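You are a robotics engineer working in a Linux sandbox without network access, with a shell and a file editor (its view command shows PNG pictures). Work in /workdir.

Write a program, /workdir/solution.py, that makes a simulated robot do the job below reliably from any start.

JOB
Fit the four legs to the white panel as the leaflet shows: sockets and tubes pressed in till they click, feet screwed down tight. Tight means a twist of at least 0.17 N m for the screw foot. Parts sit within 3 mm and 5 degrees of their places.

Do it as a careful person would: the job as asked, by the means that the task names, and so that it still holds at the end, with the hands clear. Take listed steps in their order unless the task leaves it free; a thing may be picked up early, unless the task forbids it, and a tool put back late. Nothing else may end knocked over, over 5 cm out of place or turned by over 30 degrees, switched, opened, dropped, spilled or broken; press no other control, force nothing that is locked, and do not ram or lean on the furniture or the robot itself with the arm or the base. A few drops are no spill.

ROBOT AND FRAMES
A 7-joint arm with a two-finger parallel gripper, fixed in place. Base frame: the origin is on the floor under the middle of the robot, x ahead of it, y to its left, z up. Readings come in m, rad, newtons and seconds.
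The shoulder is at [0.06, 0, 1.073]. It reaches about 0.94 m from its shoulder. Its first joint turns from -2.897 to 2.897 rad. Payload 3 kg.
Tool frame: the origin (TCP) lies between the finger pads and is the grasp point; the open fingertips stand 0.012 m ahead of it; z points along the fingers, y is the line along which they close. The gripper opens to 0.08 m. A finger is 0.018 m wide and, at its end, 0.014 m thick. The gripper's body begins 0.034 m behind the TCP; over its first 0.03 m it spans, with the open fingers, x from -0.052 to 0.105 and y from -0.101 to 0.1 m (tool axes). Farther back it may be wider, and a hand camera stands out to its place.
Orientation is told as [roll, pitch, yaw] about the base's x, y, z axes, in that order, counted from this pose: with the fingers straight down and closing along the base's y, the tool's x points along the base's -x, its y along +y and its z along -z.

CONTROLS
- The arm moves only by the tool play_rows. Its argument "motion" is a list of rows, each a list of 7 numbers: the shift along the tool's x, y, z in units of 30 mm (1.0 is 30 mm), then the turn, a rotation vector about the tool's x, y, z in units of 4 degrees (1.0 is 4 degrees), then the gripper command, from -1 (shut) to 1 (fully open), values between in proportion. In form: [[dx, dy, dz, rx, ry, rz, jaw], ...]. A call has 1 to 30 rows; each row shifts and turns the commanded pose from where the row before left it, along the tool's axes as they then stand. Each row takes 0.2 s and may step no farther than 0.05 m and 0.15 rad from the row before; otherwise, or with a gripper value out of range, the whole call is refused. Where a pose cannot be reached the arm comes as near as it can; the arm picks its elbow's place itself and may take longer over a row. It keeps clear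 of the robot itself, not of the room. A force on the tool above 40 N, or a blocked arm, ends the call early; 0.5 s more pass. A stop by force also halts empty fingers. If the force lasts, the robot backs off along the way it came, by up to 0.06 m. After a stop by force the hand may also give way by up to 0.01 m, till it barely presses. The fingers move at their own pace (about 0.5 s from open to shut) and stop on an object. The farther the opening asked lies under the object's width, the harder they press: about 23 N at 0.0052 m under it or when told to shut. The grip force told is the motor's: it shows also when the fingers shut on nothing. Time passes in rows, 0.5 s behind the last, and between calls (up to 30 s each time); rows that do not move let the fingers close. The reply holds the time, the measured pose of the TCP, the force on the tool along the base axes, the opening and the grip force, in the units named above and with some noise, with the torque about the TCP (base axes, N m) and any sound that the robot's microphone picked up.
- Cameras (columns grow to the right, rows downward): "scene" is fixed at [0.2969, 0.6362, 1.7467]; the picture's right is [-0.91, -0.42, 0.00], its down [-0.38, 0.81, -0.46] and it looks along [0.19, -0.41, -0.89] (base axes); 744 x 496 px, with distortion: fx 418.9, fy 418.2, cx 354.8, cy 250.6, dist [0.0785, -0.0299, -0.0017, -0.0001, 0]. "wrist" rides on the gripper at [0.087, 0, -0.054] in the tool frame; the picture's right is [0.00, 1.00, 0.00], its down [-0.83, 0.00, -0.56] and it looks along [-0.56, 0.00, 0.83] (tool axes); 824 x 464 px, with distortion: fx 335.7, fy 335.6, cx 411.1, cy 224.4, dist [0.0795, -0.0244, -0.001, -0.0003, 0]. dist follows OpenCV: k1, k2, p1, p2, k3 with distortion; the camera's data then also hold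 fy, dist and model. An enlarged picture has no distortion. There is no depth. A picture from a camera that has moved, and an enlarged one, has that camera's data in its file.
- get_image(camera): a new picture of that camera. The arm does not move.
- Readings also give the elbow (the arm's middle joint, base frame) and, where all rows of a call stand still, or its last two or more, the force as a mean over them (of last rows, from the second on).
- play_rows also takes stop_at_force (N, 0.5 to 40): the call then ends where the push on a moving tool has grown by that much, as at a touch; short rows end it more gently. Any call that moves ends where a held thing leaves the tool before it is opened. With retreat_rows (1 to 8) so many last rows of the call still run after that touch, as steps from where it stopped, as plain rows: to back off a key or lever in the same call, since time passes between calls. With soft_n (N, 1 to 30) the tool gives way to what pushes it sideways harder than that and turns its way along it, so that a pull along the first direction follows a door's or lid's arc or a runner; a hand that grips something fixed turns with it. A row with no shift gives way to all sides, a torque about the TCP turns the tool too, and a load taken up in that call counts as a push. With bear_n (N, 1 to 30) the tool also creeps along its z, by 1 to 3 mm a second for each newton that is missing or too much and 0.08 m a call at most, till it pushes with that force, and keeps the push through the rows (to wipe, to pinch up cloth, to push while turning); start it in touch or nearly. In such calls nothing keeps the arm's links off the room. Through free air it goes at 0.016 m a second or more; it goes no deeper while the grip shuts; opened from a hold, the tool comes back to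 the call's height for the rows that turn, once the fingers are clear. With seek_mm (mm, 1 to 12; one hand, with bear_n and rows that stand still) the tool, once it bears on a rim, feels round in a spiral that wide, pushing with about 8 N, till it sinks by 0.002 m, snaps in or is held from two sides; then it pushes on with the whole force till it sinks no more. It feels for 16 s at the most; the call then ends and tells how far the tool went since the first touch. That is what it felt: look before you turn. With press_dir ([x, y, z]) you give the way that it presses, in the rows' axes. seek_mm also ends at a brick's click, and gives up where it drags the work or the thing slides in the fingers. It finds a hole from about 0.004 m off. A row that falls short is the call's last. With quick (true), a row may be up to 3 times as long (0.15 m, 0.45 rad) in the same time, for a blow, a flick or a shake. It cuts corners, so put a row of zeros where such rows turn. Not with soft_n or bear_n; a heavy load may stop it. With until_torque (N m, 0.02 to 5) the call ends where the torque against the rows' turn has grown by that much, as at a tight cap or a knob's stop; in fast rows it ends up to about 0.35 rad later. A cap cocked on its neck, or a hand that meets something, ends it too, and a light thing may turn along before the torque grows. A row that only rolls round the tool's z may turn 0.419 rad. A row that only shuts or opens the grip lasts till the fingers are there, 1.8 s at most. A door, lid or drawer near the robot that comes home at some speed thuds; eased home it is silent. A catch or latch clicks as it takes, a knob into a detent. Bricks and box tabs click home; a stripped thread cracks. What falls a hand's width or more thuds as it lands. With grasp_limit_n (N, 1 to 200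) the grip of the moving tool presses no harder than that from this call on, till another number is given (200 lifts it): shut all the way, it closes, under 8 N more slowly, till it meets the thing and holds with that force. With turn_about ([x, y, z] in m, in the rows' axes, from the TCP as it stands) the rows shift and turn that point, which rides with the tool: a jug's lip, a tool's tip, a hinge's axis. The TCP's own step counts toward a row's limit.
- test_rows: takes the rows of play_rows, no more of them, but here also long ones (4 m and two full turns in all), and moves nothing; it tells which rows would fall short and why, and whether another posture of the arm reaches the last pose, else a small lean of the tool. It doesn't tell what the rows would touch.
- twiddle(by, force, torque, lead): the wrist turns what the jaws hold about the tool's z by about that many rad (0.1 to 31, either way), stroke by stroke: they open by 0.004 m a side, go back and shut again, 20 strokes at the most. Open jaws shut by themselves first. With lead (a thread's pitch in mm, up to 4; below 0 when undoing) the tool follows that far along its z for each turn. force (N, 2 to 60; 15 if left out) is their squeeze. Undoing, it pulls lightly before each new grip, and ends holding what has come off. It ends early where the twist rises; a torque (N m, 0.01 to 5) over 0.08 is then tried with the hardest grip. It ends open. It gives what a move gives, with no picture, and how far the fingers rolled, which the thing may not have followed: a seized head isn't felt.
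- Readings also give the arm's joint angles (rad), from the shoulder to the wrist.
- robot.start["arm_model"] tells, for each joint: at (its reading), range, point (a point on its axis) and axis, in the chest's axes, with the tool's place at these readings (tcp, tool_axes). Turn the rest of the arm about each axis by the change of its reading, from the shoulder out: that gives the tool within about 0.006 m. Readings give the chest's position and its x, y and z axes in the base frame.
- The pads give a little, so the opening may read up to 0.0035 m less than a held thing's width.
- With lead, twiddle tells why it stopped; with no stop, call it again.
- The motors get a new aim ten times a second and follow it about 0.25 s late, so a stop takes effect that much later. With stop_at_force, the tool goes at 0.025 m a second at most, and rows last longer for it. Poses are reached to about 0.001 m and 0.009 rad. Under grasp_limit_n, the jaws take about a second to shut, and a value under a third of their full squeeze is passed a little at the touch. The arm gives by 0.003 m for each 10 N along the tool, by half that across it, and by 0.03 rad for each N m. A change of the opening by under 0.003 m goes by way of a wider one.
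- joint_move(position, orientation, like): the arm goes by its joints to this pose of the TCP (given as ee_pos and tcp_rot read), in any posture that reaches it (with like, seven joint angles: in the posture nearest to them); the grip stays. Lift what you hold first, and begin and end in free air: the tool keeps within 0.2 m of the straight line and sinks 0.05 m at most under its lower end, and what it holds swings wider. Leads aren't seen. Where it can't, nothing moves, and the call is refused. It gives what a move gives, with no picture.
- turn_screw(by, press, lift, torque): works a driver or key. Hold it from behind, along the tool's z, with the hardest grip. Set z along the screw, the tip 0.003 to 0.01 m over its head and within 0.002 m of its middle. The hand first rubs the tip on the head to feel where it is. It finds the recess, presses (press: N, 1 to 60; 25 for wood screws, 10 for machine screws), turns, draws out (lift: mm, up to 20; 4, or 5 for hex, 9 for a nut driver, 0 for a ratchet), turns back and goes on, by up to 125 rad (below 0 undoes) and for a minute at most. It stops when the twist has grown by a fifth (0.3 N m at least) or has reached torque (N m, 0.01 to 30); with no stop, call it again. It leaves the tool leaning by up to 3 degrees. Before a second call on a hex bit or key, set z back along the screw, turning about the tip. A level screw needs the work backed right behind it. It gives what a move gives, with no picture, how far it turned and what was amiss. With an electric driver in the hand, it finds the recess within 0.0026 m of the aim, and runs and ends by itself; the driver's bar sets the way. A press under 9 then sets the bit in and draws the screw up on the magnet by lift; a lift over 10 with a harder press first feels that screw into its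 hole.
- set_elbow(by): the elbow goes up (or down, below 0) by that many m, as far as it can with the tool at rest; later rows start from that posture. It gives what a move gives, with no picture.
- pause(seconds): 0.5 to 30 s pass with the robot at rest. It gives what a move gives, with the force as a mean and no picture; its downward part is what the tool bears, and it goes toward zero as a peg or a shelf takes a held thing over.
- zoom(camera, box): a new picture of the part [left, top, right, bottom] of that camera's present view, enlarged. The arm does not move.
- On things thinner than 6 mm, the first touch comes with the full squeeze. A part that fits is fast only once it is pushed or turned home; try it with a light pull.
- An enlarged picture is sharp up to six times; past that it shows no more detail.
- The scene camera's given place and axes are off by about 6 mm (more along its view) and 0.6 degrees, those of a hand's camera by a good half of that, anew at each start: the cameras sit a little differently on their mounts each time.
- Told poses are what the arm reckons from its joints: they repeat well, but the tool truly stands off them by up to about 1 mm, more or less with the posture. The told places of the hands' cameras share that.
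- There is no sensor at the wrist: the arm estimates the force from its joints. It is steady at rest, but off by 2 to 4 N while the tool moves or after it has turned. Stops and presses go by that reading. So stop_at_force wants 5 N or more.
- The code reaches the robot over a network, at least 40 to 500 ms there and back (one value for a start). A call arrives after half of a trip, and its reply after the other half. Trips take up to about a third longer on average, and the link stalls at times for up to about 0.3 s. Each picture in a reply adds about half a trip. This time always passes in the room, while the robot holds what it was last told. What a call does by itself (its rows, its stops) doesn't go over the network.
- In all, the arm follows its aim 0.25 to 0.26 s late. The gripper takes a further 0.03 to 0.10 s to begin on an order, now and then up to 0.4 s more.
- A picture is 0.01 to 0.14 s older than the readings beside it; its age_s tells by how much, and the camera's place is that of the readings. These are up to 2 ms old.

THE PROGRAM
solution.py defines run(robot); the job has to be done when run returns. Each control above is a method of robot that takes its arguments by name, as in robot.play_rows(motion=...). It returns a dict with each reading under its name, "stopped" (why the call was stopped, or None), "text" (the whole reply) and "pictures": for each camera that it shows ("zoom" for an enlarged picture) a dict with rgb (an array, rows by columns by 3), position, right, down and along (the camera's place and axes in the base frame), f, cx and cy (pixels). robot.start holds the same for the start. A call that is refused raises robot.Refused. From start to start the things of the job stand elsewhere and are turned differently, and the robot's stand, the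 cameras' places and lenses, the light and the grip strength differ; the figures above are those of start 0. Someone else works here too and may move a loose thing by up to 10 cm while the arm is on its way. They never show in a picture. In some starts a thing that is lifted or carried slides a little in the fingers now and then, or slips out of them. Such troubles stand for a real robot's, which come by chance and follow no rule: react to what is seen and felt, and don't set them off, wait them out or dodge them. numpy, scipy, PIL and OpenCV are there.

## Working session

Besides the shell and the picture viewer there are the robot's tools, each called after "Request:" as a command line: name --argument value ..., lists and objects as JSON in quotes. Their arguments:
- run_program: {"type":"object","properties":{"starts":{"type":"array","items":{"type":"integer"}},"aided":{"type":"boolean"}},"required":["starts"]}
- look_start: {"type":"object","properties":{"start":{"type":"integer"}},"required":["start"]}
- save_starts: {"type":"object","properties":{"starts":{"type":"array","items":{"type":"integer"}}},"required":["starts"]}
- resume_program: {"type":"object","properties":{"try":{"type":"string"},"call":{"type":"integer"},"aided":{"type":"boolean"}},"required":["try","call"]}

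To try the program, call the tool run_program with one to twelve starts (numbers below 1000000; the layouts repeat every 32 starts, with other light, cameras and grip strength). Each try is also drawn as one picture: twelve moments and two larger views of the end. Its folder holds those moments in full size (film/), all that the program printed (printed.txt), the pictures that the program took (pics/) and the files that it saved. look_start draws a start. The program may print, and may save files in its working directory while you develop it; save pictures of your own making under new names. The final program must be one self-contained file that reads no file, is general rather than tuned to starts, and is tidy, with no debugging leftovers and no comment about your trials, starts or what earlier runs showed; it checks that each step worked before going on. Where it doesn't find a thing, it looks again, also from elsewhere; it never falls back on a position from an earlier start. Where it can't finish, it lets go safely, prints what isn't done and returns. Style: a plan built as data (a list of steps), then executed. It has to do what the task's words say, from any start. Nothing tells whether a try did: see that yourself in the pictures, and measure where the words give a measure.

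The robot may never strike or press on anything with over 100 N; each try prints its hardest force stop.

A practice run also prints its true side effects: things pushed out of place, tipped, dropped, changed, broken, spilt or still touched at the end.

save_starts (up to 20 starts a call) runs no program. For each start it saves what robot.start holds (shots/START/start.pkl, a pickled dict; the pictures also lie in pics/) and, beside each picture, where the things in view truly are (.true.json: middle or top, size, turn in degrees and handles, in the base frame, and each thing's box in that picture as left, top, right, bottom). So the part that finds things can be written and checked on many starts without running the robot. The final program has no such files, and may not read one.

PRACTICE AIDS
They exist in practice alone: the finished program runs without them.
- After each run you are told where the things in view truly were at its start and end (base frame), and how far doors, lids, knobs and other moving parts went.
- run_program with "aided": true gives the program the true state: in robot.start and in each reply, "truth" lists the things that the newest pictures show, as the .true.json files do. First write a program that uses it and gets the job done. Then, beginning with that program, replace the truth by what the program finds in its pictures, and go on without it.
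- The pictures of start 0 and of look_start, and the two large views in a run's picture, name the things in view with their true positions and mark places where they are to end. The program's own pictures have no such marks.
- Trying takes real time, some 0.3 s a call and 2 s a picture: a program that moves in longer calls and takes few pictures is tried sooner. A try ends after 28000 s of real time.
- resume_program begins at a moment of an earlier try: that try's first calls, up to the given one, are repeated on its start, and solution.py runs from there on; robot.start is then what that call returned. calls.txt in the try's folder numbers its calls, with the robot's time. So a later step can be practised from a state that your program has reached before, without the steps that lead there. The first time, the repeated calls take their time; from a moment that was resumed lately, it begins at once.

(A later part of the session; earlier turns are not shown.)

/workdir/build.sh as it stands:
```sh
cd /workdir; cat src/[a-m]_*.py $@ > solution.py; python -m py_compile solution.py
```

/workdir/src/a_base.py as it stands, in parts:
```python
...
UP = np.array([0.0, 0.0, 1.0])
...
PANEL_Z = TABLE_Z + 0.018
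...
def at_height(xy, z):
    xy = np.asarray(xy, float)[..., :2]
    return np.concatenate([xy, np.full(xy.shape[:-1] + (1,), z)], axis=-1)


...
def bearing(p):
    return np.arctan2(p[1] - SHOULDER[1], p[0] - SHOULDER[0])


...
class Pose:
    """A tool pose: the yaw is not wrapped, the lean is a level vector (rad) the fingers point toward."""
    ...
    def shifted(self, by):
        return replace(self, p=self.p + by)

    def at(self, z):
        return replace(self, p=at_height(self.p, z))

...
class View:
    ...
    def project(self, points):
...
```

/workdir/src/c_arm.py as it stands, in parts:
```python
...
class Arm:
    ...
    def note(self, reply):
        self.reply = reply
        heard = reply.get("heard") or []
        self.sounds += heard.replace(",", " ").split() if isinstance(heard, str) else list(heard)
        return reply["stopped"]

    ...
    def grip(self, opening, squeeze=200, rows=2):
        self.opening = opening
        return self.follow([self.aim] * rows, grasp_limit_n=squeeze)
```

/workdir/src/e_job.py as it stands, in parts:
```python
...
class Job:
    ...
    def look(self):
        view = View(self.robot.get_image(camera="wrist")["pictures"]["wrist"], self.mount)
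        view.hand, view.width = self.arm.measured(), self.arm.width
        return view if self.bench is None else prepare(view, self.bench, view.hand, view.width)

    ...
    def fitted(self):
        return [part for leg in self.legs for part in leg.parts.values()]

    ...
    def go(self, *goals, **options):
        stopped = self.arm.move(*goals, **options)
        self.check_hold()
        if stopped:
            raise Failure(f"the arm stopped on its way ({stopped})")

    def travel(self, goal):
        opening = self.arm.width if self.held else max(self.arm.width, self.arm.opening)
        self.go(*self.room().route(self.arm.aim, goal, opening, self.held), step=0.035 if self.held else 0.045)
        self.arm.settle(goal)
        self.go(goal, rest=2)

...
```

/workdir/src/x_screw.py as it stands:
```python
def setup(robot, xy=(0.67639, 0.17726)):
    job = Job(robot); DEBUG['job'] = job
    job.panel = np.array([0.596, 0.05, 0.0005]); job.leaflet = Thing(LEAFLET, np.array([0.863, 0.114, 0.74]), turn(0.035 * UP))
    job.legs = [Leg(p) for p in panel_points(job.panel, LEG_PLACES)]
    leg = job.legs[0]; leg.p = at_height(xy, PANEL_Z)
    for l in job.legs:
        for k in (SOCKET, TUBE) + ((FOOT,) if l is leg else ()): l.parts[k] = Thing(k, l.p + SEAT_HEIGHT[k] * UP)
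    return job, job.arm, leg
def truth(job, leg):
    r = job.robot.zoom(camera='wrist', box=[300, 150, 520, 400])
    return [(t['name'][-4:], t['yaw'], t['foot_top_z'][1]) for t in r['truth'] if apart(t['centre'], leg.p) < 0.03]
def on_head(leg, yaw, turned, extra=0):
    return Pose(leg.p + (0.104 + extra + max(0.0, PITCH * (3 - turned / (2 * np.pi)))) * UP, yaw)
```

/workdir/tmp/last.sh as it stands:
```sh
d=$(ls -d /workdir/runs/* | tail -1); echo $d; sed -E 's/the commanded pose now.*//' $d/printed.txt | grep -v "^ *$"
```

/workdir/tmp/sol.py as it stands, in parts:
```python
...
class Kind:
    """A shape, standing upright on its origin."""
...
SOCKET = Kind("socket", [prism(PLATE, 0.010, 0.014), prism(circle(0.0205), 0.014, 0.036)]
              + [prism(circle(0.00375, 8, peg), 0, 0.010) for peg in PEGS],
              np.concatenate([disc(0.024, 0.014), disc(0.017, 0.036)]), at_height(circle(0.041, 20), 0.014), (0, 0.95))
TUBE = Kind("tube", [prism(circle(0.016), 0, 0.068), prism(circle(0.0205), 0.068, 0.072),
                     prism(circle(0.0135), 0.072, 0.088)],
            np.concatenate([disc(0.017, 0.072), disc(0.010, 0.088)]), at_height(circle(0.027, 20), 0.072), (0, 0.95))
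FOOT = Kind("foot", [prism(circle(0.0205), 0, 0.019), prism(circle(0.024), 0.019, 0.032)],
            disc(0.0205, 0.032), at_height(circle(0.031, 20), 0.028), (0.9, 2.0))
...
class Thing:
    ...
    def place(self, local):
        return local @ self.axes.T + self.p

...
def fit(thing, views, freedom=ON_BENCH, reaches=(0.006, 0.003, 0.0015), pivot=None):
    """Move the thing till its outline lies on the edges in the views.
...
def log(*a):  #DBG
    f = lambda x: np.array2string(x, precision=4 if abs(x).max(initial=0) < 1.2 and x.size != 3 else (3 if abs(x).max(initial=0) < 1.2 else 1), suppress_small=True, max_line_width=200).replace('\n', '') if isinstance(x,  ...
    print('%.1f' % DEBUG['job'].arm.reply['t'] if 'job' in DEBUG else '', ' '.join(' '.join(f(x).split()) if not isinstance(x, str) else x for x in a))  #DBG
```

```bash
cd /workdir; bash tmp/last.sh | cut -c1-220; tail -12 runs/031*/calls.txt
```

```text
/workdir/runs/031_start1
420.5 stroke 9.1 [-0.09 -0.26 0.6 ] 0.8744 [ -0.1 0.3 130.8] tip 0.8758 [-0.7 -0.4 4.2] [] [('tube', -34.0, 0.851), ('cket', -90.0, 0.784), ('foot', -131.0, 0.876)]
439.7 stroke 9.1 [ 0.11 -0.86 0. ] 0.8728 [ 0.1 -0.6 129.4] tip 0.8744 [-0.9 0.1 6. ] ['pop'] [('tube', -35.0, 0.851), ('cket', -91.0, 0.784), ('foot', 78.0, 0.875)]
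458.9 stroke 9.1 [ 0.11 -0.76 0. ] 0.8712 [ -0.6 -0.1 127.7] tip 0.8727 [-0.7 0.7 6.1] ['pop'] [('tube', -35.0, 0.851), ('cket', -91.0, 0.784), ('foot', -112.0, 0.873)]
478.3 stroke 9 [-0.19 0.24 0.2 ] 0.8696 [ -0.3 0.2 126.2] tip 0.8712 [ 0.2 -0.2 3.3] ['pop'] [('tube', -35.0, 0.851), ('cket', -91.0, 0.784), ('foot', 53.0, 0.871)]
497.5 stroke 9 [ 0.31 -0.66 -0.2 ] 0.868 [ 0.2 -0.1 124.5] tip 0.8695 [-0.1 -0.5 3.2] ['pop'] [('tube', -35.0, 0.851), ('cket', -91.0, 0.784), ('foot', -134.0, 0.87)]
516.7 stroke 9.1 [0.11 0.64 0.2 ] 0.8665 [ -0.2 0.3 123.2] tip 0.8682 [0. 0.6 3. ] ['pop'] [('tube', -35.0, 0.851), ('cket', -91.0, 0.784), ('foot', 44.0, 0.868)]
536.0 stroke 9.2 [-0.59 0.94 -0.6 ] 0.8665 [ 0.1 -0.4 122.4] tip 0.8674 [0.7 0.6 3.2] ['pop'] [('tube', -35.0, 0.851), ('cket', -91.0, 0.784), ('foot', -51.0, 0.868)]
264 504.6 s play_rows
265 506.3 s play_rows
266 513.0 s play_rows
267 515.4 s play_rows
268 516.7 s play_rows
269 516.9 s zoom
270 523.8 s play_rows
271 525.5 s play_rows
272 532.3 s play_rows
273 534.7 s play_rows
274 536.0 s play_rows
275 536.2 s zoom
```

```bash
cd /workdir; cat >> src/x_screw.py <<'EOF'
def centre(job, leg, z, yaws):
    job.mount = np.array([-0.0004, 0.0017, -0.0047, -0.0033, -0.0018, 0.0014]); job.bench = np.array([107., 96, 81])
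    LEG = Kind('leg', [s + h * UP for k, h in ((SOCKET, -0.01), (TUBE, 0.005), (FOOT, z - 0.032 - PANEL_Z)) for s in k.solids[:3 if k is TUBE else 2]], FOOT.within + 0.08 * UP, None, None)
    out = []
    for yaw in yaws:
        job.go(Pose(at_height(leg.p, z + 0.03), yaw), rest=3)
        v = job.look()
        for part in job.fitted():
            if part.kind is not FOOT:
                for c in part.kind.solids[:2]:
                    if part.kind is SOCKET: cv2.fillConvexPoly(v.free, cv2.convexHull(v.project(part.place(c)).astype(np.int32)), 0)
        t, s = fit(Thing(FOOT, at_height(leg.p, z - 0.032)), [v], np.diag([.002, .002, .0001, 0, 0, 0])[:3], (0.003, 0.0015, 0.001))
        log('centre', yaw, (t.p - leg.p)[:2] * 1000, s); out.append(t.p)
    return np.mean(out, axis=0)
def land(job, goal, tol=0.00015):
    arm = job.arm; bias = np.zeros(3)
    for k in range(6):
        g = goal.shifted(bias)
        job.go(replace(g, yaw=g.yaw + 0.1), g, spin=0.05, rest=2)
        e = at_height(arm.p - goal.p, 0); log('  land', e[:2] * 1000, arm.reply['tcp_rot'])
        if np.linalg.norm(e) < tol: break
        bias -= 0.7 * e
EOF
cat > tmp/e.py <<'EOF'
def run(robot):
    job, arm, leg = setup(robot)
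    b = bearing(leg.p); arm.opening = 0.08
    job.travel(Pose(at_height(leg.p, 0.906), b - 1.5))
    c = centre(job, leg, 0.876, b + np.array([-1.5, 0.07, 1.64, 3.21]))
    log('mean', (c - leg.p)[:2] * 1000); leg.p = at_height(c, PANEL_Z)
    arm.opening = 0.056
    start = on_head(leg, b + 0.8, 0)
    job.go(start.at(0.906)); job.go(start, step=0.005); land(job, start)
    arm.grip(0, squeeze=2, rows=5); log('grip', (arm.p - start.p) * 1000, arm.sounds)
    for k in range(3):
        r = robot.twiddle(by=2.5, force=4, lead=3); arm.note(r); print(r['text'][-420:].replace('\n', ' | ')); log((arm.p - leg.p) * 1000, r['tcp_rot'], truth(job, leg))
        if arm.sounds: break
    print(' ' * 3000)
EOF
bash build.sh src/x_screw.py tmp/e.py
```

```text
(no output)
```

Request:
resume_program --try "028_start1" --call 230 --aided true

```text
start 1: the program ran to its end; ended at 432 s after 18 calls; force stops 0; side effects: plinth foot2 is still touched; picture: runs/032_start1/film.png
truly, at the start (base frame, m): leg socket middle [0.498, 0.498, 0.758], turned -14.0 degrees; leg tube middle [0.65, -0.367, 0.784], turned 4.0 degrees; screw foot middle [0.633, -0.475, 0.756], turned 21.0 degrees; leg socket middle [0.716, 0.484, 0.758], turned 97.0 degrees; leg tube middle [0.728, -0.341, 0.784], turned -26.0 degrees; screw foot middle [0.531, -0.194, 0.756], turned 174.0 degrees; leg socket middle [0.697, 0.349, 0.758], turned 83.0 degrees; leg tube middle [0.815, -0.154, 0.784], turned -96.0 degrees; screw foot middle [0.454, -0.366, 0.756], turned -66.0 degrees; leg socket middle [0.475, 0.362, 0.758], turned 152.0 degrees; leg tube middle [0.641, -0.26, 0.784], turned -145.0 degrees; screw foot middle [0.44, -0.189, 0.756], turned -14.0 degrees
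truly, at the end (base frame, m): leg socket middle [0.515, -0.078, 0.766], turned -90.0 degrees; leg tube middle [0.675, 0.178, 0.807], turned -33.0 degrees; screw foot middle [0.633, -0.475, 0.756], turned 21.0 degrees; leg socket middle [0.515, 0.178, 0.766], turned 90.0 degrees; leg tube middle [0.515, 0.178, 0.807], turned -41.0 degrees; screw foot middle [0.531, -0.194, 0.756], turned 174.0 degrees; leg socket middle [0.675, 0.178, 0.766], turned -89.0 degrees; leg tube middle [0.515, -0.078, 0.807], turned -82.0 degrees; screw foot middle [0.676, 0.177, 0.86], turned -120.0 degrees; leg socket middle [0.675, -0.078, 0.766], turned 180.0 degrees; leg tube middle [0.675, -0.078, 0.807], turned -2.0 degrees; screw foot middle [0.44, -0.189, 0.756], turned -14.0 degrees; bottom panel middle [0.595, 0.05, 0.749], turned -90.0 degrees; leaflet middle [0.861, 0.115, 0.873], turned -88.0 degrees
```

```bash
cd /workdir; bash tmp/last.sh | cut -c1-420
```

```text
/workdir/runs/032_start1
401.7 centre -1.22 [-1.1 1.8] 0.7419
405.8 centre 0.35 [-1.5 -0. ] 0.6613
409.9 centre 1.92 [-0.1 -1.8] 0.6694
414.1 centre 3.49 [0.7505 0.864 ] 0.7019
414.1 mean [-0.4772 0.197 ]
422.9   land [-0.2128 0.043 ] [0.002, 0.0, 1.082]
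424.8   land [-0.0128 -0.057 ] [0.0, 0.002, 1.082]
427.1 grip [-0.313 0.143 -0.1 ] []
8707] | tcp_rot: [0.004, 0.0, 0.537] | wrist_force: [-0.8, -3.8, 2.4] | moment: [0.19, -0.47, 0.02] | width: 0.0488 | grip_force: 2.4 | joint angles: [0.045, 0.548, 0.253, 1.857, -0.185, 0.759, -0.14] | elbow: [0.2919, 0.031, 1.3008] | chest position: [0.0, -0.0001, 1.0729] | chest axes: [[1.0, 0.0, 0.0], [0.0, 1.0, 0.0], [0.0, 0.0, 1.0]] | heard: pop | fingers rolled: 0.541 | strokes: 1 | stopped: it has come off it
431.1 [ -0. 0. 112.7] [0.004, 0.0, 0.537] [('tube', -33.0, 0.851), ('cket', -89.0, 0.784), ('foot', -120.0, 0.876)]
```

```bash
cd /workdir && ls -la . src tmp dev | head -120 && cat build.sh && cat src/a_base.py
```

```text
.:
total 96
drwxr-xr-x 10 agent agent  4096 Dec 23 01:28 .
drwxr-xr-x 22 root  root   4096 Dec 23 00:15 ..
drwxr-xr-x  2 agent agent  4096 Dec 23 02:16 __pycache__
-rw-r--r--  1 agent agent    83 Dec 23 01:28 build.sh
drwxr-xr-x  2 agent agent  4096 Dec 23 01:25 dev
drwxr-xr-x  2 agent agent  4096 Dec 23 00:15 pics
drwxr-xr-x 44 agent agent  4096 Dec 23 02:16 runs
drwxr-xr-x 34 agent agent  4096 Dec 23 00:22 shots
-rw-r--r--  1 agent agent 50835 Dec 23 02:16 solution.py
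drwxr-xr-x  2 agent agent  4096 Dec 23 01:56 src
drwxr-xr-x  3 agent agent  4096 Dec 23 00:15 start0
drwxr-xr-x  2 agent agent  4096 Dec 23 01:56 tmp

dev:
total 32
drwxr-xr-x  2 agent agent 4096 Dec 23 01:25 .
drwxr-xr-x 10 agent agent 4096 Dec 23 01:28 ..
-rw-r--r--  1 agent agent 2558 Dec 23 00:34 base0.py
-rw-r--r--  1 agent agent 2142 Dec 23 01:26 data.py
-rw-r--r--  1 agent agent  798 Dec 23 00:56 exp2.py
-rw-r--r--  1 agent agent  591 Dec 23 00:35 exp_head.py
-rw-r--r--  1 agent agent  921 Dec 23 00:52 kin0.py
-rw-r--r--  1 agent agent 1614 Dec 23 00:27 off.py

src:
total 76
drwxr-xr-x  2 agent agent  4096 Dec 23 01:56 .
drwxr-xr-x 10 agent agent  4096 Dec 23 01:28 ..
-rw-r--r--  1 agent agent  8202 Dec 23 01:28 a_base.py
-rw-r--r--  1 agent agent 11736 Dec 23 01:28 b_see.py
-rw-r--r--  1 agent agent  3400 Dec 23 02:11 c_arm.py
-rw-r--r--  1 agent agent  4263 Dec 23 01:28 d_room.py
-rw-r--r--  1 agent agent 19849 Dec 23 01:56 e_job.py
-rw-r--r--  1 agent agent   496 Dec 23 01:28 f_debug.py
-rw-r--r--  1 agent agent  2104 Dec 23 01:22 x_collect.py
-rw-r--r--  1 agent agent  2135 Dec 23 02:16 x_screw.py

tmp:
total 8584
drwxr-xr-x  2 agent agent    4096 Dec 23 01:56 .
drwxr-xr-x 10 agent agent    4096 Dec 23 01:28 ..
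-rw-r--r--  1 agent agent 2606140 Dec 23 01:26 a.png
-rw-r--r--  1 agent agent  455879 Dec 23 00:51 b.png
-rw-r--r--  1 agent agent    1217 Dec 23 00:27 cal.py
-rw-r--r--  1 agent agent     184 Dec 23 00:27 cal1.npy
-rw-r--r--  1 agent agent     754 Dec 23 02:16 e.py
-rw-r--r--  1 agent agent     328 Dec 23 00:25 far.py
-rw-r--r--  1 agent agent     734 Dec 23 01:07 hand.py
-rw-r--r--  1 agent agent     117 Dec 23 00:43 last.sh
-rw-r--r--  1 agent agent 2845135 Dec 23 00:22 m0.png
-rw-r--r--  1 agent agent 2765182 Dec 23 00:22 m1.png
-rw-r--r--  1 agent agent     526 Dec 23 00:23 mont.py
-rw-r--r--  1 agent agent   47701 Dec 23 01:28 sol.py
-rw-r--r--  1 agent agent     702 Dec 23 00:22 stat.py
-rw-r--r--  1 agent agent     777 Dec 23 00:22 stat2.py
-rw-r--r--  1 agent agent     367 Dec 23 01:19 t1.py
-rw-r--r--  1 agent agent    1425 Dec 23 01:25 t2.py
-rw-r--r--  1 agent agent     877 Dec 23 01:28 t3.py
cd /workdir; cat src/[a-m]_*.py $@ > solution.py; python -m py_compile solution.py
"""Fit four legs (socket, tube, screw foot) to the cabinet's bottom panel."""
import itertools
from dataclasses import dataclass, field, replace

import cv2
import numpy as np
from scipy.ndimage import map_coordinates
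from scipy.optimize import least_squares
from scipy.spatial.transform import Rotation

# ------------------------------------------------------------------ geometry

UP = np.array([0.0, 0.0, 1.0])
FINGERS_DOWN = np.diag([-1.0, 1.0, -1.0])
SHOULDER = np.array([0.06, 0.0, 1.073])
TABLE_Z = 0.74
PANEL_Z = TABLE_Z + 0.018
PANEL_HALF = np.array([0.13, 0.18])
SQUARE = np.array([[1, 1], [1, -1], [-1, -1], [-1, 1]])
LEG_PLACES = SQUARE * [0.080, 0.128]
PEGS = SQUARE * 0.016


class Failure(Exception):
    """A step did not work."""


def turn(rotvec):
    return Rotation.from_rotvec(rotvec).as_matrix()


def heading(angle):
    return np.array([np.cos(angle), np.sin(angle), 0.0])


def wrap(angle, period=2 * np.pi):
    return (angle + period / 2) % period - period / 2


def at_height(xy, z):
    xy = np.asarray(xy, float)[..., :2]
    return np.concatenate([xy, np.full(xy.shape[:-1] + (1,), z)], axis=-1)


def apart(a, b):
    """Level distance."""
    return np.linalg.norm(np.asarray(a)[..., :2] - np.asarray(b)[..., :2], axis=-1)


def bearing(p):
    return np.arctan2(p[1] - SHOULDER[1], p[0] - SHOULDER[0])


@dataclass
class Pose:
    """A tool pose: the yaw is not wrapped, the lean is a level vector (rad) the fingers point toward."""
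    p: np.ndarray
    yaw: float
    lean: np.ndarray = field(default_factory=lambda: np.zeros(3))

    @property
    def axes(self):
        return turn(np.cross(self.lean, UP)) @ turn(self.yaw * UP) @ FINGERS_DOWN

    def shifted(self, by):
        return replace(self, p=self.p + by)

    def at(self, z):
        return replace(self, p=at_height(self.p, z))

    def toward(self, other, share):
        return Pose(self.p + share * (other.p - self.p), self.yaw + share * (other.yaw - self.yaw),
                    self.lean + share * (other.lean - self.lean))


def pose_from(p, axes, yaw_near):
    level = at_height(axes[:, 2], 0)
    lean = level / max(np.linalg.norm(level), 1e-9) * np.arctan2(np.linalg.norm(level), -axes[2, 2])
    spin = turn(np.cross(lean, UP)).T @ axes @ FINGERS_DOWN
    return Pose(np.array(p, float), yaw_near + wrap(np.arctan2(spin[1, 0], spin[0, 0]) - yaw_near), lean)


def stretch(pose):
    """How far the wrist must be from the shoulder; the straight arm gives 0.719 m."""
    along = pose.axes[:, 2]
    d = pose.p - 0.207 * along - SHOULDER
    return np.hypot(np.linalg.norm(np.cross(d, along)) - 0.088, d @ along)


# ------------------------------------------------------------------ pictures

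class View:
    """A picture with its camera; mount corrects the told place and axes (shift, rotation vector)."""

    def __init__(self, picture, mount=np.zeros(6)):
        self.picture = picture
        self.rgb = np.asarray(picture["rgb"], np.float32)
        self.size = np.array(self.rgb.shape[1::-1])
        self.focal = np.array([picture["f"], picture.get("fy") or picture["f"]])
        self.centre = np.array([picture["cx"], picture["cy"]])
        self.dist = np.zeros(5) if picture.get("dist") is None else np.array(picture["dist"], float)
        self.set_mount(mount)

    def set_mount(self, mount):
        told = np.stack([self.picture[k] for k in ("right", "down", "along")], axis=1)
        self.eye = self.picture["position"] + told @ mount[:3]
        self.axes = told @ turn(mount[3:])

    def depth(self, points):
        return (points - self.eye) @ self.axes[:, 2]

    def project(self, points):
        local = (points - self.eye) @ self.axes
        z = np.maximum(local[..., 2], 1e-3)
        x, y = local[..., 0] / z, local[..., 1] / z
        k1, k2, p1, p2, k3 = self.dist
        r2 = np.minimum(x * x + y * y, 2.5)
        gain = 1 + r2 * (k1 + r2 * (k2 + r2 * k3))
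        return self.centre + self.focal * np.stack([x * gain + 2 * p1 * x * y + p2 * (r2 + 2 * x * x),
                                                    y * gain + p1 * (r2 + 2 * y * y) + 2 * p2 * x * y], axis=-1)

    def on_plane(self, pixels, z):
        flat = (np.asarray(pixels, float).reshape(-1, 1, 2) - self.centre) / self.focal
        flat = cv2.undistortPointsIter(flat, np.eye(3), self.dist, None, None, (3, 30, 1e-9))
        rays = at_height(flat[:, 0], 1) @ self.axes.T
        return self.eye + rays * ((z - self.eye[2]) / np.minimum(rays[:, 2], -1e-3))[:, None]

    def shows(self, pixels, margin=0):
        return np.all((pixels >= margin) & (pixels <= self.size - 1 - margin), axis=-1)


def dark_spots(view):
    """Pixel centres of the dark round spots on a bright ground that are as large as a peg hole."""
    grey = view.rgb.mean(axis=2)
    span = int(0.018 * view.focal[0] / (view.eye[2] - PANEL_Z)) | 1
    ground = cv2.morphologyEx(cv2.GaussianBlur(grey, (0, 0), 1), cv2.MORPH_CLOSE, np.ones((span, span), np.uint8))
    dark = 1 - grey / np.maximum(ground, 1)
    _, _, stats, middles = cv2.connectedComponentsWithStats(((dark > 0.42) & (ground > 45)).astype(np.uint8))
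    spots = []
    for (x, y, w, h, area), middle in zip(stats[1:], middles[1:]):
        if area < 5 or not view.shows(np.array([[x, y], [x + w, y + h]]), 3).all():
            continue
        a, b, c = view.on_plane(middle + np.array([[0, 0], [1, 0], [0, 1]]), PANEL_Z)
        if 0.4 < area * abs(np.cross(b - a, c - a)[2]) / (np.pi * 0.004 ** 2) < 1.8 and area > 0.45 * w * h:
            weight = np.clip(dark[y - 2:y + h + 2, x - 2:x + w + 2] - 0.15, 0, 0.45)
            rows, columns = np.mgrid[y - 2:y + h + 2, x - 2:x + w + 2]
            spots.append(np.array([(weight * columns).sum(), (weight * rows).sum()]) / weight.sum())
    return np.array(spots).reshape(-1, 2)


def panel_points(panel, local):
    """Points given in the plane of the panel (x, y, yaw), in the base frame."""
    return at_height(local, 0) @ turn(panel[2] * UP).T + at_height(panel, PANEL_Z)


ALL_HOLES = (LEG_PLACES[:, None] + PEGS).reshape(-1, 2)


def find_panel(views):
    """The panel (x, y, yaw) from the pattern of its holes, or None."""
    model = ALL_HOLES @ [1, 1j]
    pairs = np.array([(a, b) for a, b in itertools.permutations(model, 2) if abs(a - b) > 0.28 and a.imag > 0])
    best, most = None, 9
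    for view in views:
        spots = dark_spots(view)
        if len(spots) <= most:
            continue
        seen = view.on_plane(spots, PANEL_Z)[:, :2] @ [1, 1j]
        for a, b in itertools.permutations(seen, 2):
            factors = (b - a) / (pairs[:, 1] - pairs[:, 0])
            for k in np.flatnonzero(abs(abs(factors) - 1) < 0.04):
                middle = a - factors[k] * pairs[k, 0]
                hits = (abs((middle + factors[k] * model)[:, None] - seen).min(axis=1) < 0.004).sum()
                if hits > most:
                    best, most = np.array([middle.real, middle.imag, np.angle(factors[k])]), hits
    if best is not None:
        best[2] = bearing(best) + wrap(best[2] - bearing(best), np.pi)
    return best


def calibrate(views, panel):
    """Fit the hand camera's mount and the panel's pose to the holes in several views."""
    spots = [dark_spots(view) for view in views]
    x = np.r_[np.zeros(6), panel]

    def misses(x, matches):
        holes = panel_points(x[6:], ALL_HOLES)
        for view in views:
            view.set_mount(x[:6])
        return np.concatenate([(view.project(holes[k]) - pixels).ravel() for view, k, pixels in matches])

    for reach in (0.013, 0.003):
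        matches = []
        for view, pixels in zip(views, spots):
            if len(pixels):
                view.set_mount(x[:6])
                gaps = apart(panel_points(x[6:], ALL_HOLES)[:, None], view.on_plane(pixels, PANEL_Z))
                k = np.flatnonzero(gaps.min(axis=1) < reach)
                matches.append((view, k, pixels[gaps.argmin(axis=1)[k]]))
        if sum(len(k) >= 4 for _, k, _ in matches) < 4:
            raise Failure("too few of the panel's holes were seen")
        x = least_squares(misses, x, args=(matches,), loss="soft_l1", f_scale=0.3, x_scale=0.001).x
    return x[:6], x[6:], np.median(abs(misses(x, matches)))
```

```bash
cd /workdir && cat src/b_see.py src/c_arm.py
```

```text
# ------------------------------------------------------------------ the parts

def circle(radius, count=32, middle=(0, 0)):
    angles = (np.arange(count) + 0.5) * 2 * np.pi / count
    return np.asarray(middle) + radius * np.stack([np.cos(angles), np.sin(angles)], axis=1)


def prism(outline, low, high):
    return np.concatenate([at_height(outline, low), at_height(outline, high)])


def disc(radius, z):
    return at_height(np.concatenate([circle(radius, 12), circle(radius / 2, 4)]), z)


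@dataclass(eq=False)
class Kind:
    """A shape, standing upright on its origin."""
    name: str
    solids: list            # corners of the convex pieces
    within: np.ndarray      # points that are seen on it from anywhere above
    around: np.ndarray      # points that are mostly seen beside it
    shade: tuple            # least and most brightness, against the bench beside it


PLATE = circle(0.007) + 0.020 * np.sign(circle(1))
SOCKET = Kind("socket", [prism(PLATE, 0.010, 0.014), prism(circle(0.0205), 0.014, 0.036)]
              + [prism(circle(0.00375, 8, peg), 0, 0.010) for peg in PEGS],
              np.concatenate([disc(0.024, 0.014), disc(0.017, 0.036)]), at_height(circle(0.041, 20), 0.014), (0, 0.95))
TUBE = Kind("tube", [prism(circle(0.016), 0, 0.068), prism(circle(0.0205), 0.068, 0.072),
                     prism(circle(0.0135), 0.072, 0.088)],
            np.concatenate([disc(0.017, 0.072), disc(0.010, 0.088)]), at_height(circle(0.027, 20), 0.072), (0, 0.95))
FOOT = Kind("foot", [prism(circle(0.0205), 0, 0.019), prism(circle(0.024), 0.019, 0.032)],
            disc(0.0205, 0.032), at_height(circle(0.031, 20), 0.028), (0.9, 2.0))
SHEET = np.array([[-0.0965, -0.21, 0], [-0.0965, 0.21, 0], [0.04, 0.21, 0.265], [0.04, -0.21, 0.265]])
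LEAFLET = Kind("leaflet", [SHEET], np.linspace([-0.088, -0.2, 0.016], [-0.088, 0.2, 0.016], 21),
               np.concatenate([np.linspace([-0.106, -0.2, 0], [-0.106, 0.2, 0], 11),
                               [[x, y, 0] for x in (-0.093, -0.085) for y in (-0.225, 0.225)]]), (0, np.inf))


@dataclass(eq=False)
class Thing:
    kind: Kind
    p: np.ndarray
    axes: np.ndarray = field(default_factory=lambda: np.eye(3))

    def place(self, local):
        return local @ self.axes.T + self.p

    @property
    def yaw(self):
        return np.arctan2(self.axes[1, 0], self.axes[0, 0])


# ------------------------------------------------------------------ finding things

FINGER_HULLS = [np.array([[x, y, z] for x in (-half, half) for y, z in side]) for half, side in (
    (0.0105, [(-0.001, 0.0135), (0.015, 0.0135), (0.017, -0.011), (-0.001, -0.011)]),
    (0.012, [(0.005, -0.008), (0.017, -0.006), (0.028, -0.03), (0.028, -0.05), (0.006, -0.05)]))]


def warmth(rgb):
    return np.log((rgb[..., 0] + 4) / (rgb[..., 2] + 4))


def bench_colour(views, panel):
    """The bench's colour, taken all round the panel."""
    ring = circle(1, 200)
    ring = at_height(panel_points(panel, ring / abs(ring).max(axis=1)[:, None] * (PANEL_HALF + 0.04)), TABLE_Z)
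    colours = np.concatenate([sample(view.rgb, pixels[view.shows(pixels)])
                              for view in views for pixels in [view.project(ring)]])
    return np.median(colours[warmth(colours) > np.percentile(warmth(colours), 80) - 0.12], axis=0)


def sample(image, pixels):
    where = [pixels[..., 1], pixels[..., 0]]
    if image.ndim == 2:
        return map_coordinates(image, where, order=1, mode="nearest")
    return np.stack([sample(image[..., k], pixels) for k in range(3)], axis=-1)


def prepare(view, bench, hand, width):
    """Mark what is not wood (plain), how bright it is against the bench, and what the fingers leave free."""
    view.smooth = cv2.GaussianBlur(view.rgb, (0, 0), 1.0)
    view.plain = np.clip((warmth(bench) - warmth(view.smooth) - 0.05) / 0.13, 0, 1)
    view.light = (view.smooth[..., 2] + 4) / (bench[2] + 4)
    view.free = np.ones(view.plain.shape, np.float32)
    for corners, side in itertools.product(FINGER_HULLS, (1, -1)):
        pixels = view.project((corners + [0, width / 2, 0]) * [1, side, 1] @ hand.axes.T + hand.p)
        cv2.fillConvexPoly(view.free, cv2.convexHull(pixels.astype(np.int32)), 0)
    return view


def visible(view, pixels):
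    return view.shows(pixels, 1) & (sample(view.free, pixels) > 0.99)


def likeness(kind, places, views):
    """For each place: how much it looks as if an upright part of that kind stood there, 0 to 1."""
    total, count = np.zeros(len(places)), np.zeros(len(places))
    for view in views:
        inner, outer = (view.project(places[:, None] + points) for points in (kind.within, kind.around))
        shown = visible(view, inner).all(axis=1)
        inner, outer = inner[shown], outer[shown]
        wood = (1 - sample(view.plain, outer)) * visible(view, outer)
        shade = sample(view.light, inner).mean(axis=1) * wood.sum(axis=1) / (
            (sample(view.light, outer) * wood).sum(axis=1) + 1e-6)
        suits = np.where((shade > kind.shade[0]) & (shade < kind.shade[1]), 1, 0.3)
        total[shown] += sample(view.plain, inner).mean(axis=1) ** 3 * np.sqrt(wood.mean(axis=1)) * suits
        count[shown] += 1
    return total / (count + 0.2)


def outline(thing, view, spacing):
    """Points of the thing (in its own frame) on its outline in the view, with outward normals in the picture."""
    hulls = []
    for corners in thing.kind.solids:
        pixels = view.project(thing.place(corners)).astype(np.float32)
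        order = cv2.convexHull(pixels, returnPoints=False)[:, 0]
        hulls.append((corners[order], pixels[order]))
    points, normals = [], []
    for corners, pixels in hulls:
        sides = np.roll(pixels, -1, axis=0) - pixels
        lengths = np.linalg.norm(sides, axis=1) + 1e-9
        along = np.interp(np.arange(0, lengths.sum() - 0.01, spacing), np.r_[0, lengths.cumsum()],
                          np.arange(len(sides) + 1))
        k, share = along.astype(int), (along % 1)[:, None]
        keep = [all(other is pixels or cv2.pointPolygonTest(other, (float(u), float(v)), True) < -1.5
                    for _, other in hulls) for u, v in pixels[k] + share * sides[k]]
        points.append((corners[k] + share * (np.roll(corners, -1, axis=0)[k] - corners[k]))[keep])
        normals.append((sides[k][:, ::-1] * [1, -1] / lengths[k, None])[keep])
    return np.concatenate(points), np.concatenate(normals)


def edges(thing, view, reach):
    """Seek the outline's edges up to reach (m) off: the points, normals, found pixels and how many were sought."""
    scale = view.focal[0] / max(view.depth(thing.place(thing.kind.within.mean(axis=0))), 0.04)
    points, normals = outline(thing, view, max(3.0, 0.001 * scale))
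    pixels = view.project(thing.place(points))
    shown = visible(view, pixels + 4 * normals) & visible(view, pixels - 4 * normals)
    points, normals, pixels = points[shown], normals[shown], pixels[shown]
    span = int(max(2, reach * scale)) + 4
    steps = np.arange(-span, span + 1)
    line = pixels[:, None] + steps[:, None] * normals[:, None]
    plain, light, free = sample(view.plain, line), sample(view.light, line), visible(view, line)
    colour = sample(view.smooth, line)
    brighter = np.clip(np.log(light[:, 6:] / light[:, :-6]) / 0.15 - 1, 0, 1) * (light[:, 6:] > 0.75)
    sure = plain[:, :-6] * np.maximum(1 - plain[:, 6:], brighter) * free[:, 6:] * free[:, :-6]
    slope = np.linalg.norm(colour[:, 4:-2] - colour[:, 2:-4], axis=2)
    best = 1 + (slope * (sure > 0.4) / (1 + (steps[3:-3] / span) ** 2))[:, 1:-1].argmax(axis=1)
    before, peak, after = (slope[np.arange(len(best)), best + k] for k in (-1, 0, 1))
    found = (sure[np.arange(len(best)), best] > 0.4) & (peak >= before) & (peak > after)
    offset = steps[3:-3][best] + 0.5 * (after - before) / np.maximum(2 * peak - before - after, 1e-6)
    return points[found], normals[found], (pixels + offset[:, None] * normals)[found], len(points)


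ON_BENCH = np.diag([0.02, 0.02, 0, 0, 0, 1.0])[[0, 1, 5]]


def fit(thing, views, freedom=ON_BENCH, reaches=(0.006, 0.003, 0.0015), pivot=None):
    """Move the thing till its outline lies on the edges in the views.

    Each row of freedom is a likely motion: a shift and a rotation vector about the pivot.
    Returns the moved thing and the share of its outline that the views bear out.
    """
    pivot = thing.p if pivot is None else pivot

    def moved(x):
        motion = x @ freedom
        spin = turn(motion[3:])
        return Thing(thing.kind, pivot + spin @ (thing.p - pivot) + motion[:3], spin @ thing.axes)

    def misses(x, found):
        trial = moved(x)
        return np.concatenate([((view.project(trial.place(points)) - pixels) * normals).sum(axis=1)
                               for view, (points, normals, pixels, _) in zip(views, found)] + [x])

    x = np.zeros(len(freedom))
    for reach in reaches:
        found = [edges(moved(x), view, reach) for view in views]
        x = least_squares(misses, x, args=(found,), loss="cauchy", f_scale=reach / 0.0015, max_nfev=20).x
    close = (abs(misses(x, found)[:-len(x)]) < 2).sum()
    return moved(x), close / max(sum(sought for *_, sought in found), 30)


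def fit_standing(kind, place, views):
    if kind is not SOCKET:
        return fit(Thing(kind, place), views, ON_BENCH[:2])
    return max((fit(Thing(kind, place, turn(yaw * UP)), views) for yaw in np.radians([0, 30, 60])),
               key=lambda result: result[1])


def grid(middle, half, pitch):
    axes = [np.arange(-h, h + pitch / 2, pitch) for h in np.broadcast_to(half, 2)]
    return np.stack(np.meshgrid(*axes), axis=-1).reshape(-1, 2) + np.asarray(middle)[:2]


def find_standing(views, places):
    """The upright parts at the given places on the bench, the surest first."""
    found = []
    for kind in (SOCKET, TUBE, FOOT):
        left = at_height(places, TABLE_Z)
        for view in views:
            pixels = view.project(left + kind.within.mean(axis=0))
            left = left[~visible(view, pixels) | (sample(view.plain, pixels) > 0.3)]
        scores = likeness(kind, left, views)
        for _ in range(8):
            if len(scores) == 0 or scores.max() < 0.35:
                break
            place, score = left[scores.argmax()], scores.max()
            scores[apart(left, place) < 0.04] = 0
            part, support = fit_standing(kind, place, [v for v in views if v.shows(v.project(place))])
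            if support > 0.4:
                found.append((score * support, part))
    parts = []
    for score, part in sorted(found, key=lambda entry: -entry[0]):
        part.score = score  #DBG
        if all(apart(part.p, other.p) > 0.038 for other in parts):
            parts.append(part)
    return parts


def find_leaflet(views, panel):
    """The leaflet that stands beyond the panel, or None."""
    places = at_height(panel_points(panel, grid([0.35, 0], [0.12, 0.26], 0.012)), TABLE_Z)
    best, most = None, 0.3
    for yaw in panel[2] + np.radians(np.arange(-24, 25, 3)):
        axes = turn(yaw * UP)
        total, count = np.zeros((2, len(places), len(LEAFLET.within) + len(LEAFLET.around)))
        for view in views:
            pixels = view.project(places[:, None] + np.concatenate([LEAFLET.within, LEAFLET.around]) @ axes.T)
            shown = visible(view, pixels)
            total += sample(view.plain, pixels) * shown
            count += shown
        inner, outer = np.split((total + 0.05) / (count + 0.1), [len(LEAFLET.within)], axis=1)
        scores = inner.mean(axis=1) ** 2 * (1 - outer.mean(axis=1))
        if scores.max() > most:
            best, most = Thing(LEAFLET, places[scores.argmax()], axes), scores.max()
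    return best and fit(best, views, reaches=(0.012, 0.006, 0.003))[0]


# ------------------------------------------------------------------ the arm

def as_told(pose):
    """Position and angles in the robot's own steps, so that no rounding adds up from row to row."""
    angles = Rotation.from_matrix(pose.axes @ FINGERS_DOWN).as_euler("xyz", degrees=True)
    return pose.p.round(4), np.radians(angles.round(1))


def axes_of(angles):
    return Rotation.from_euler("xyz", angles).as_matrix() @ FINGERS_DOWN


class Arm:
    """Moves the robot and keeps track of the pose that it was last told."""

    def __init__(self, robot):
        self.robot = robot
        self.reply = robot.start
        self.aim = self.measured()
        self.opening = 0.08
        self.sounds = []

    def measured(self):
        p = self.reply["ee_pos"]
        return pose_from(p, axes_of(self.reply["tcp_rot"]), bearing(p) - self.reply["joint angles"][6])

    @property
    def p(self):
        return np.array(self.reply["ee_pos"])

    @property
    def width(self):
        return self.reply["width"]

    @property
    def force(self):
        return np.array(self.reply.get("mean force", self.reply["wrist_force"]))

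    def note(self, reply):
        self.reply = reply
        heard = reply.get("heard") or []
        self.sounds += heard.replace(",", " ").split() if isinstance(heard, str) else list(heard)
        return reply["stopped"]

    def rows_through(self, poses):
        rows, told = [], [as_told(pose) for pose in [self.aim] + poses]
        for (a, before), (b, after) in zip(told, told[1:]):
            axes = axes_of(before)
            spin = Rotation.from_matrix(axes.T @ axes_of(after)).as_rotvec()
            rows.append(np.r_[(b - a) @ axes / 0.03, spin / np.radians(4), self.opening / 0.04 - 1].tolist())
        return rows

    def follow(self, poses, **options):
        """Go through the poses, one a row; returns why it stopped early, or None."""
        for first in range(0, len(poses), 30):
            batch = poses[first:first + 30]
            stopped = self.note(self.robot.play_rows(motion=self.rows_through(batch), **options))
            self.aim = self.measured() if stopped else batch[-1]
            if stopped:
                return stopped
        return None

    def move(self, *goals, step=0.045, spin=0.14, rest=0, **options):
        """Go in straight lines from goal to goal."""
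        poses = []
        for a, b in zip((self.aim,) + goals, goals):
            angle = abs(b.yaw - a.yaw) + np.linalg.norm(b.lean - a.lean)
            count = int(np.ceil(max(np.linalg.norm(b.p - a.p) / step, angle / spin) - 1e-6))
            poses += [a.toward(b, (k + 1) / count) for k in range(count)]
        return self.follow(poses + [goals[-1]] * rest, **options)

    def settle(self, goal):
        """Go by the joints to a pose nearby, elbow up, in free air: this ends any drift of pose and posture."""
        p, angles = as_told(goal)
        like = np.array(self.reply["joint angles"])
        like[[0, 2]] += np.clip(like[2], -0.5, 0.5) * np.array([np.cos(like[1]), -1])
        stopped = self.note(self.robot.joint_move(position=p.tolist(), orientation=angles.tolist(), like=like.tolist()))
        self.aim = self.measured() if stopped else goal
        return stopped

    def grip(self, opening, squeeze=200, rows=2):
        self.opening = opening
        return self.follow([self.aim] * rows, grasp_limit_n=squeeze)
```

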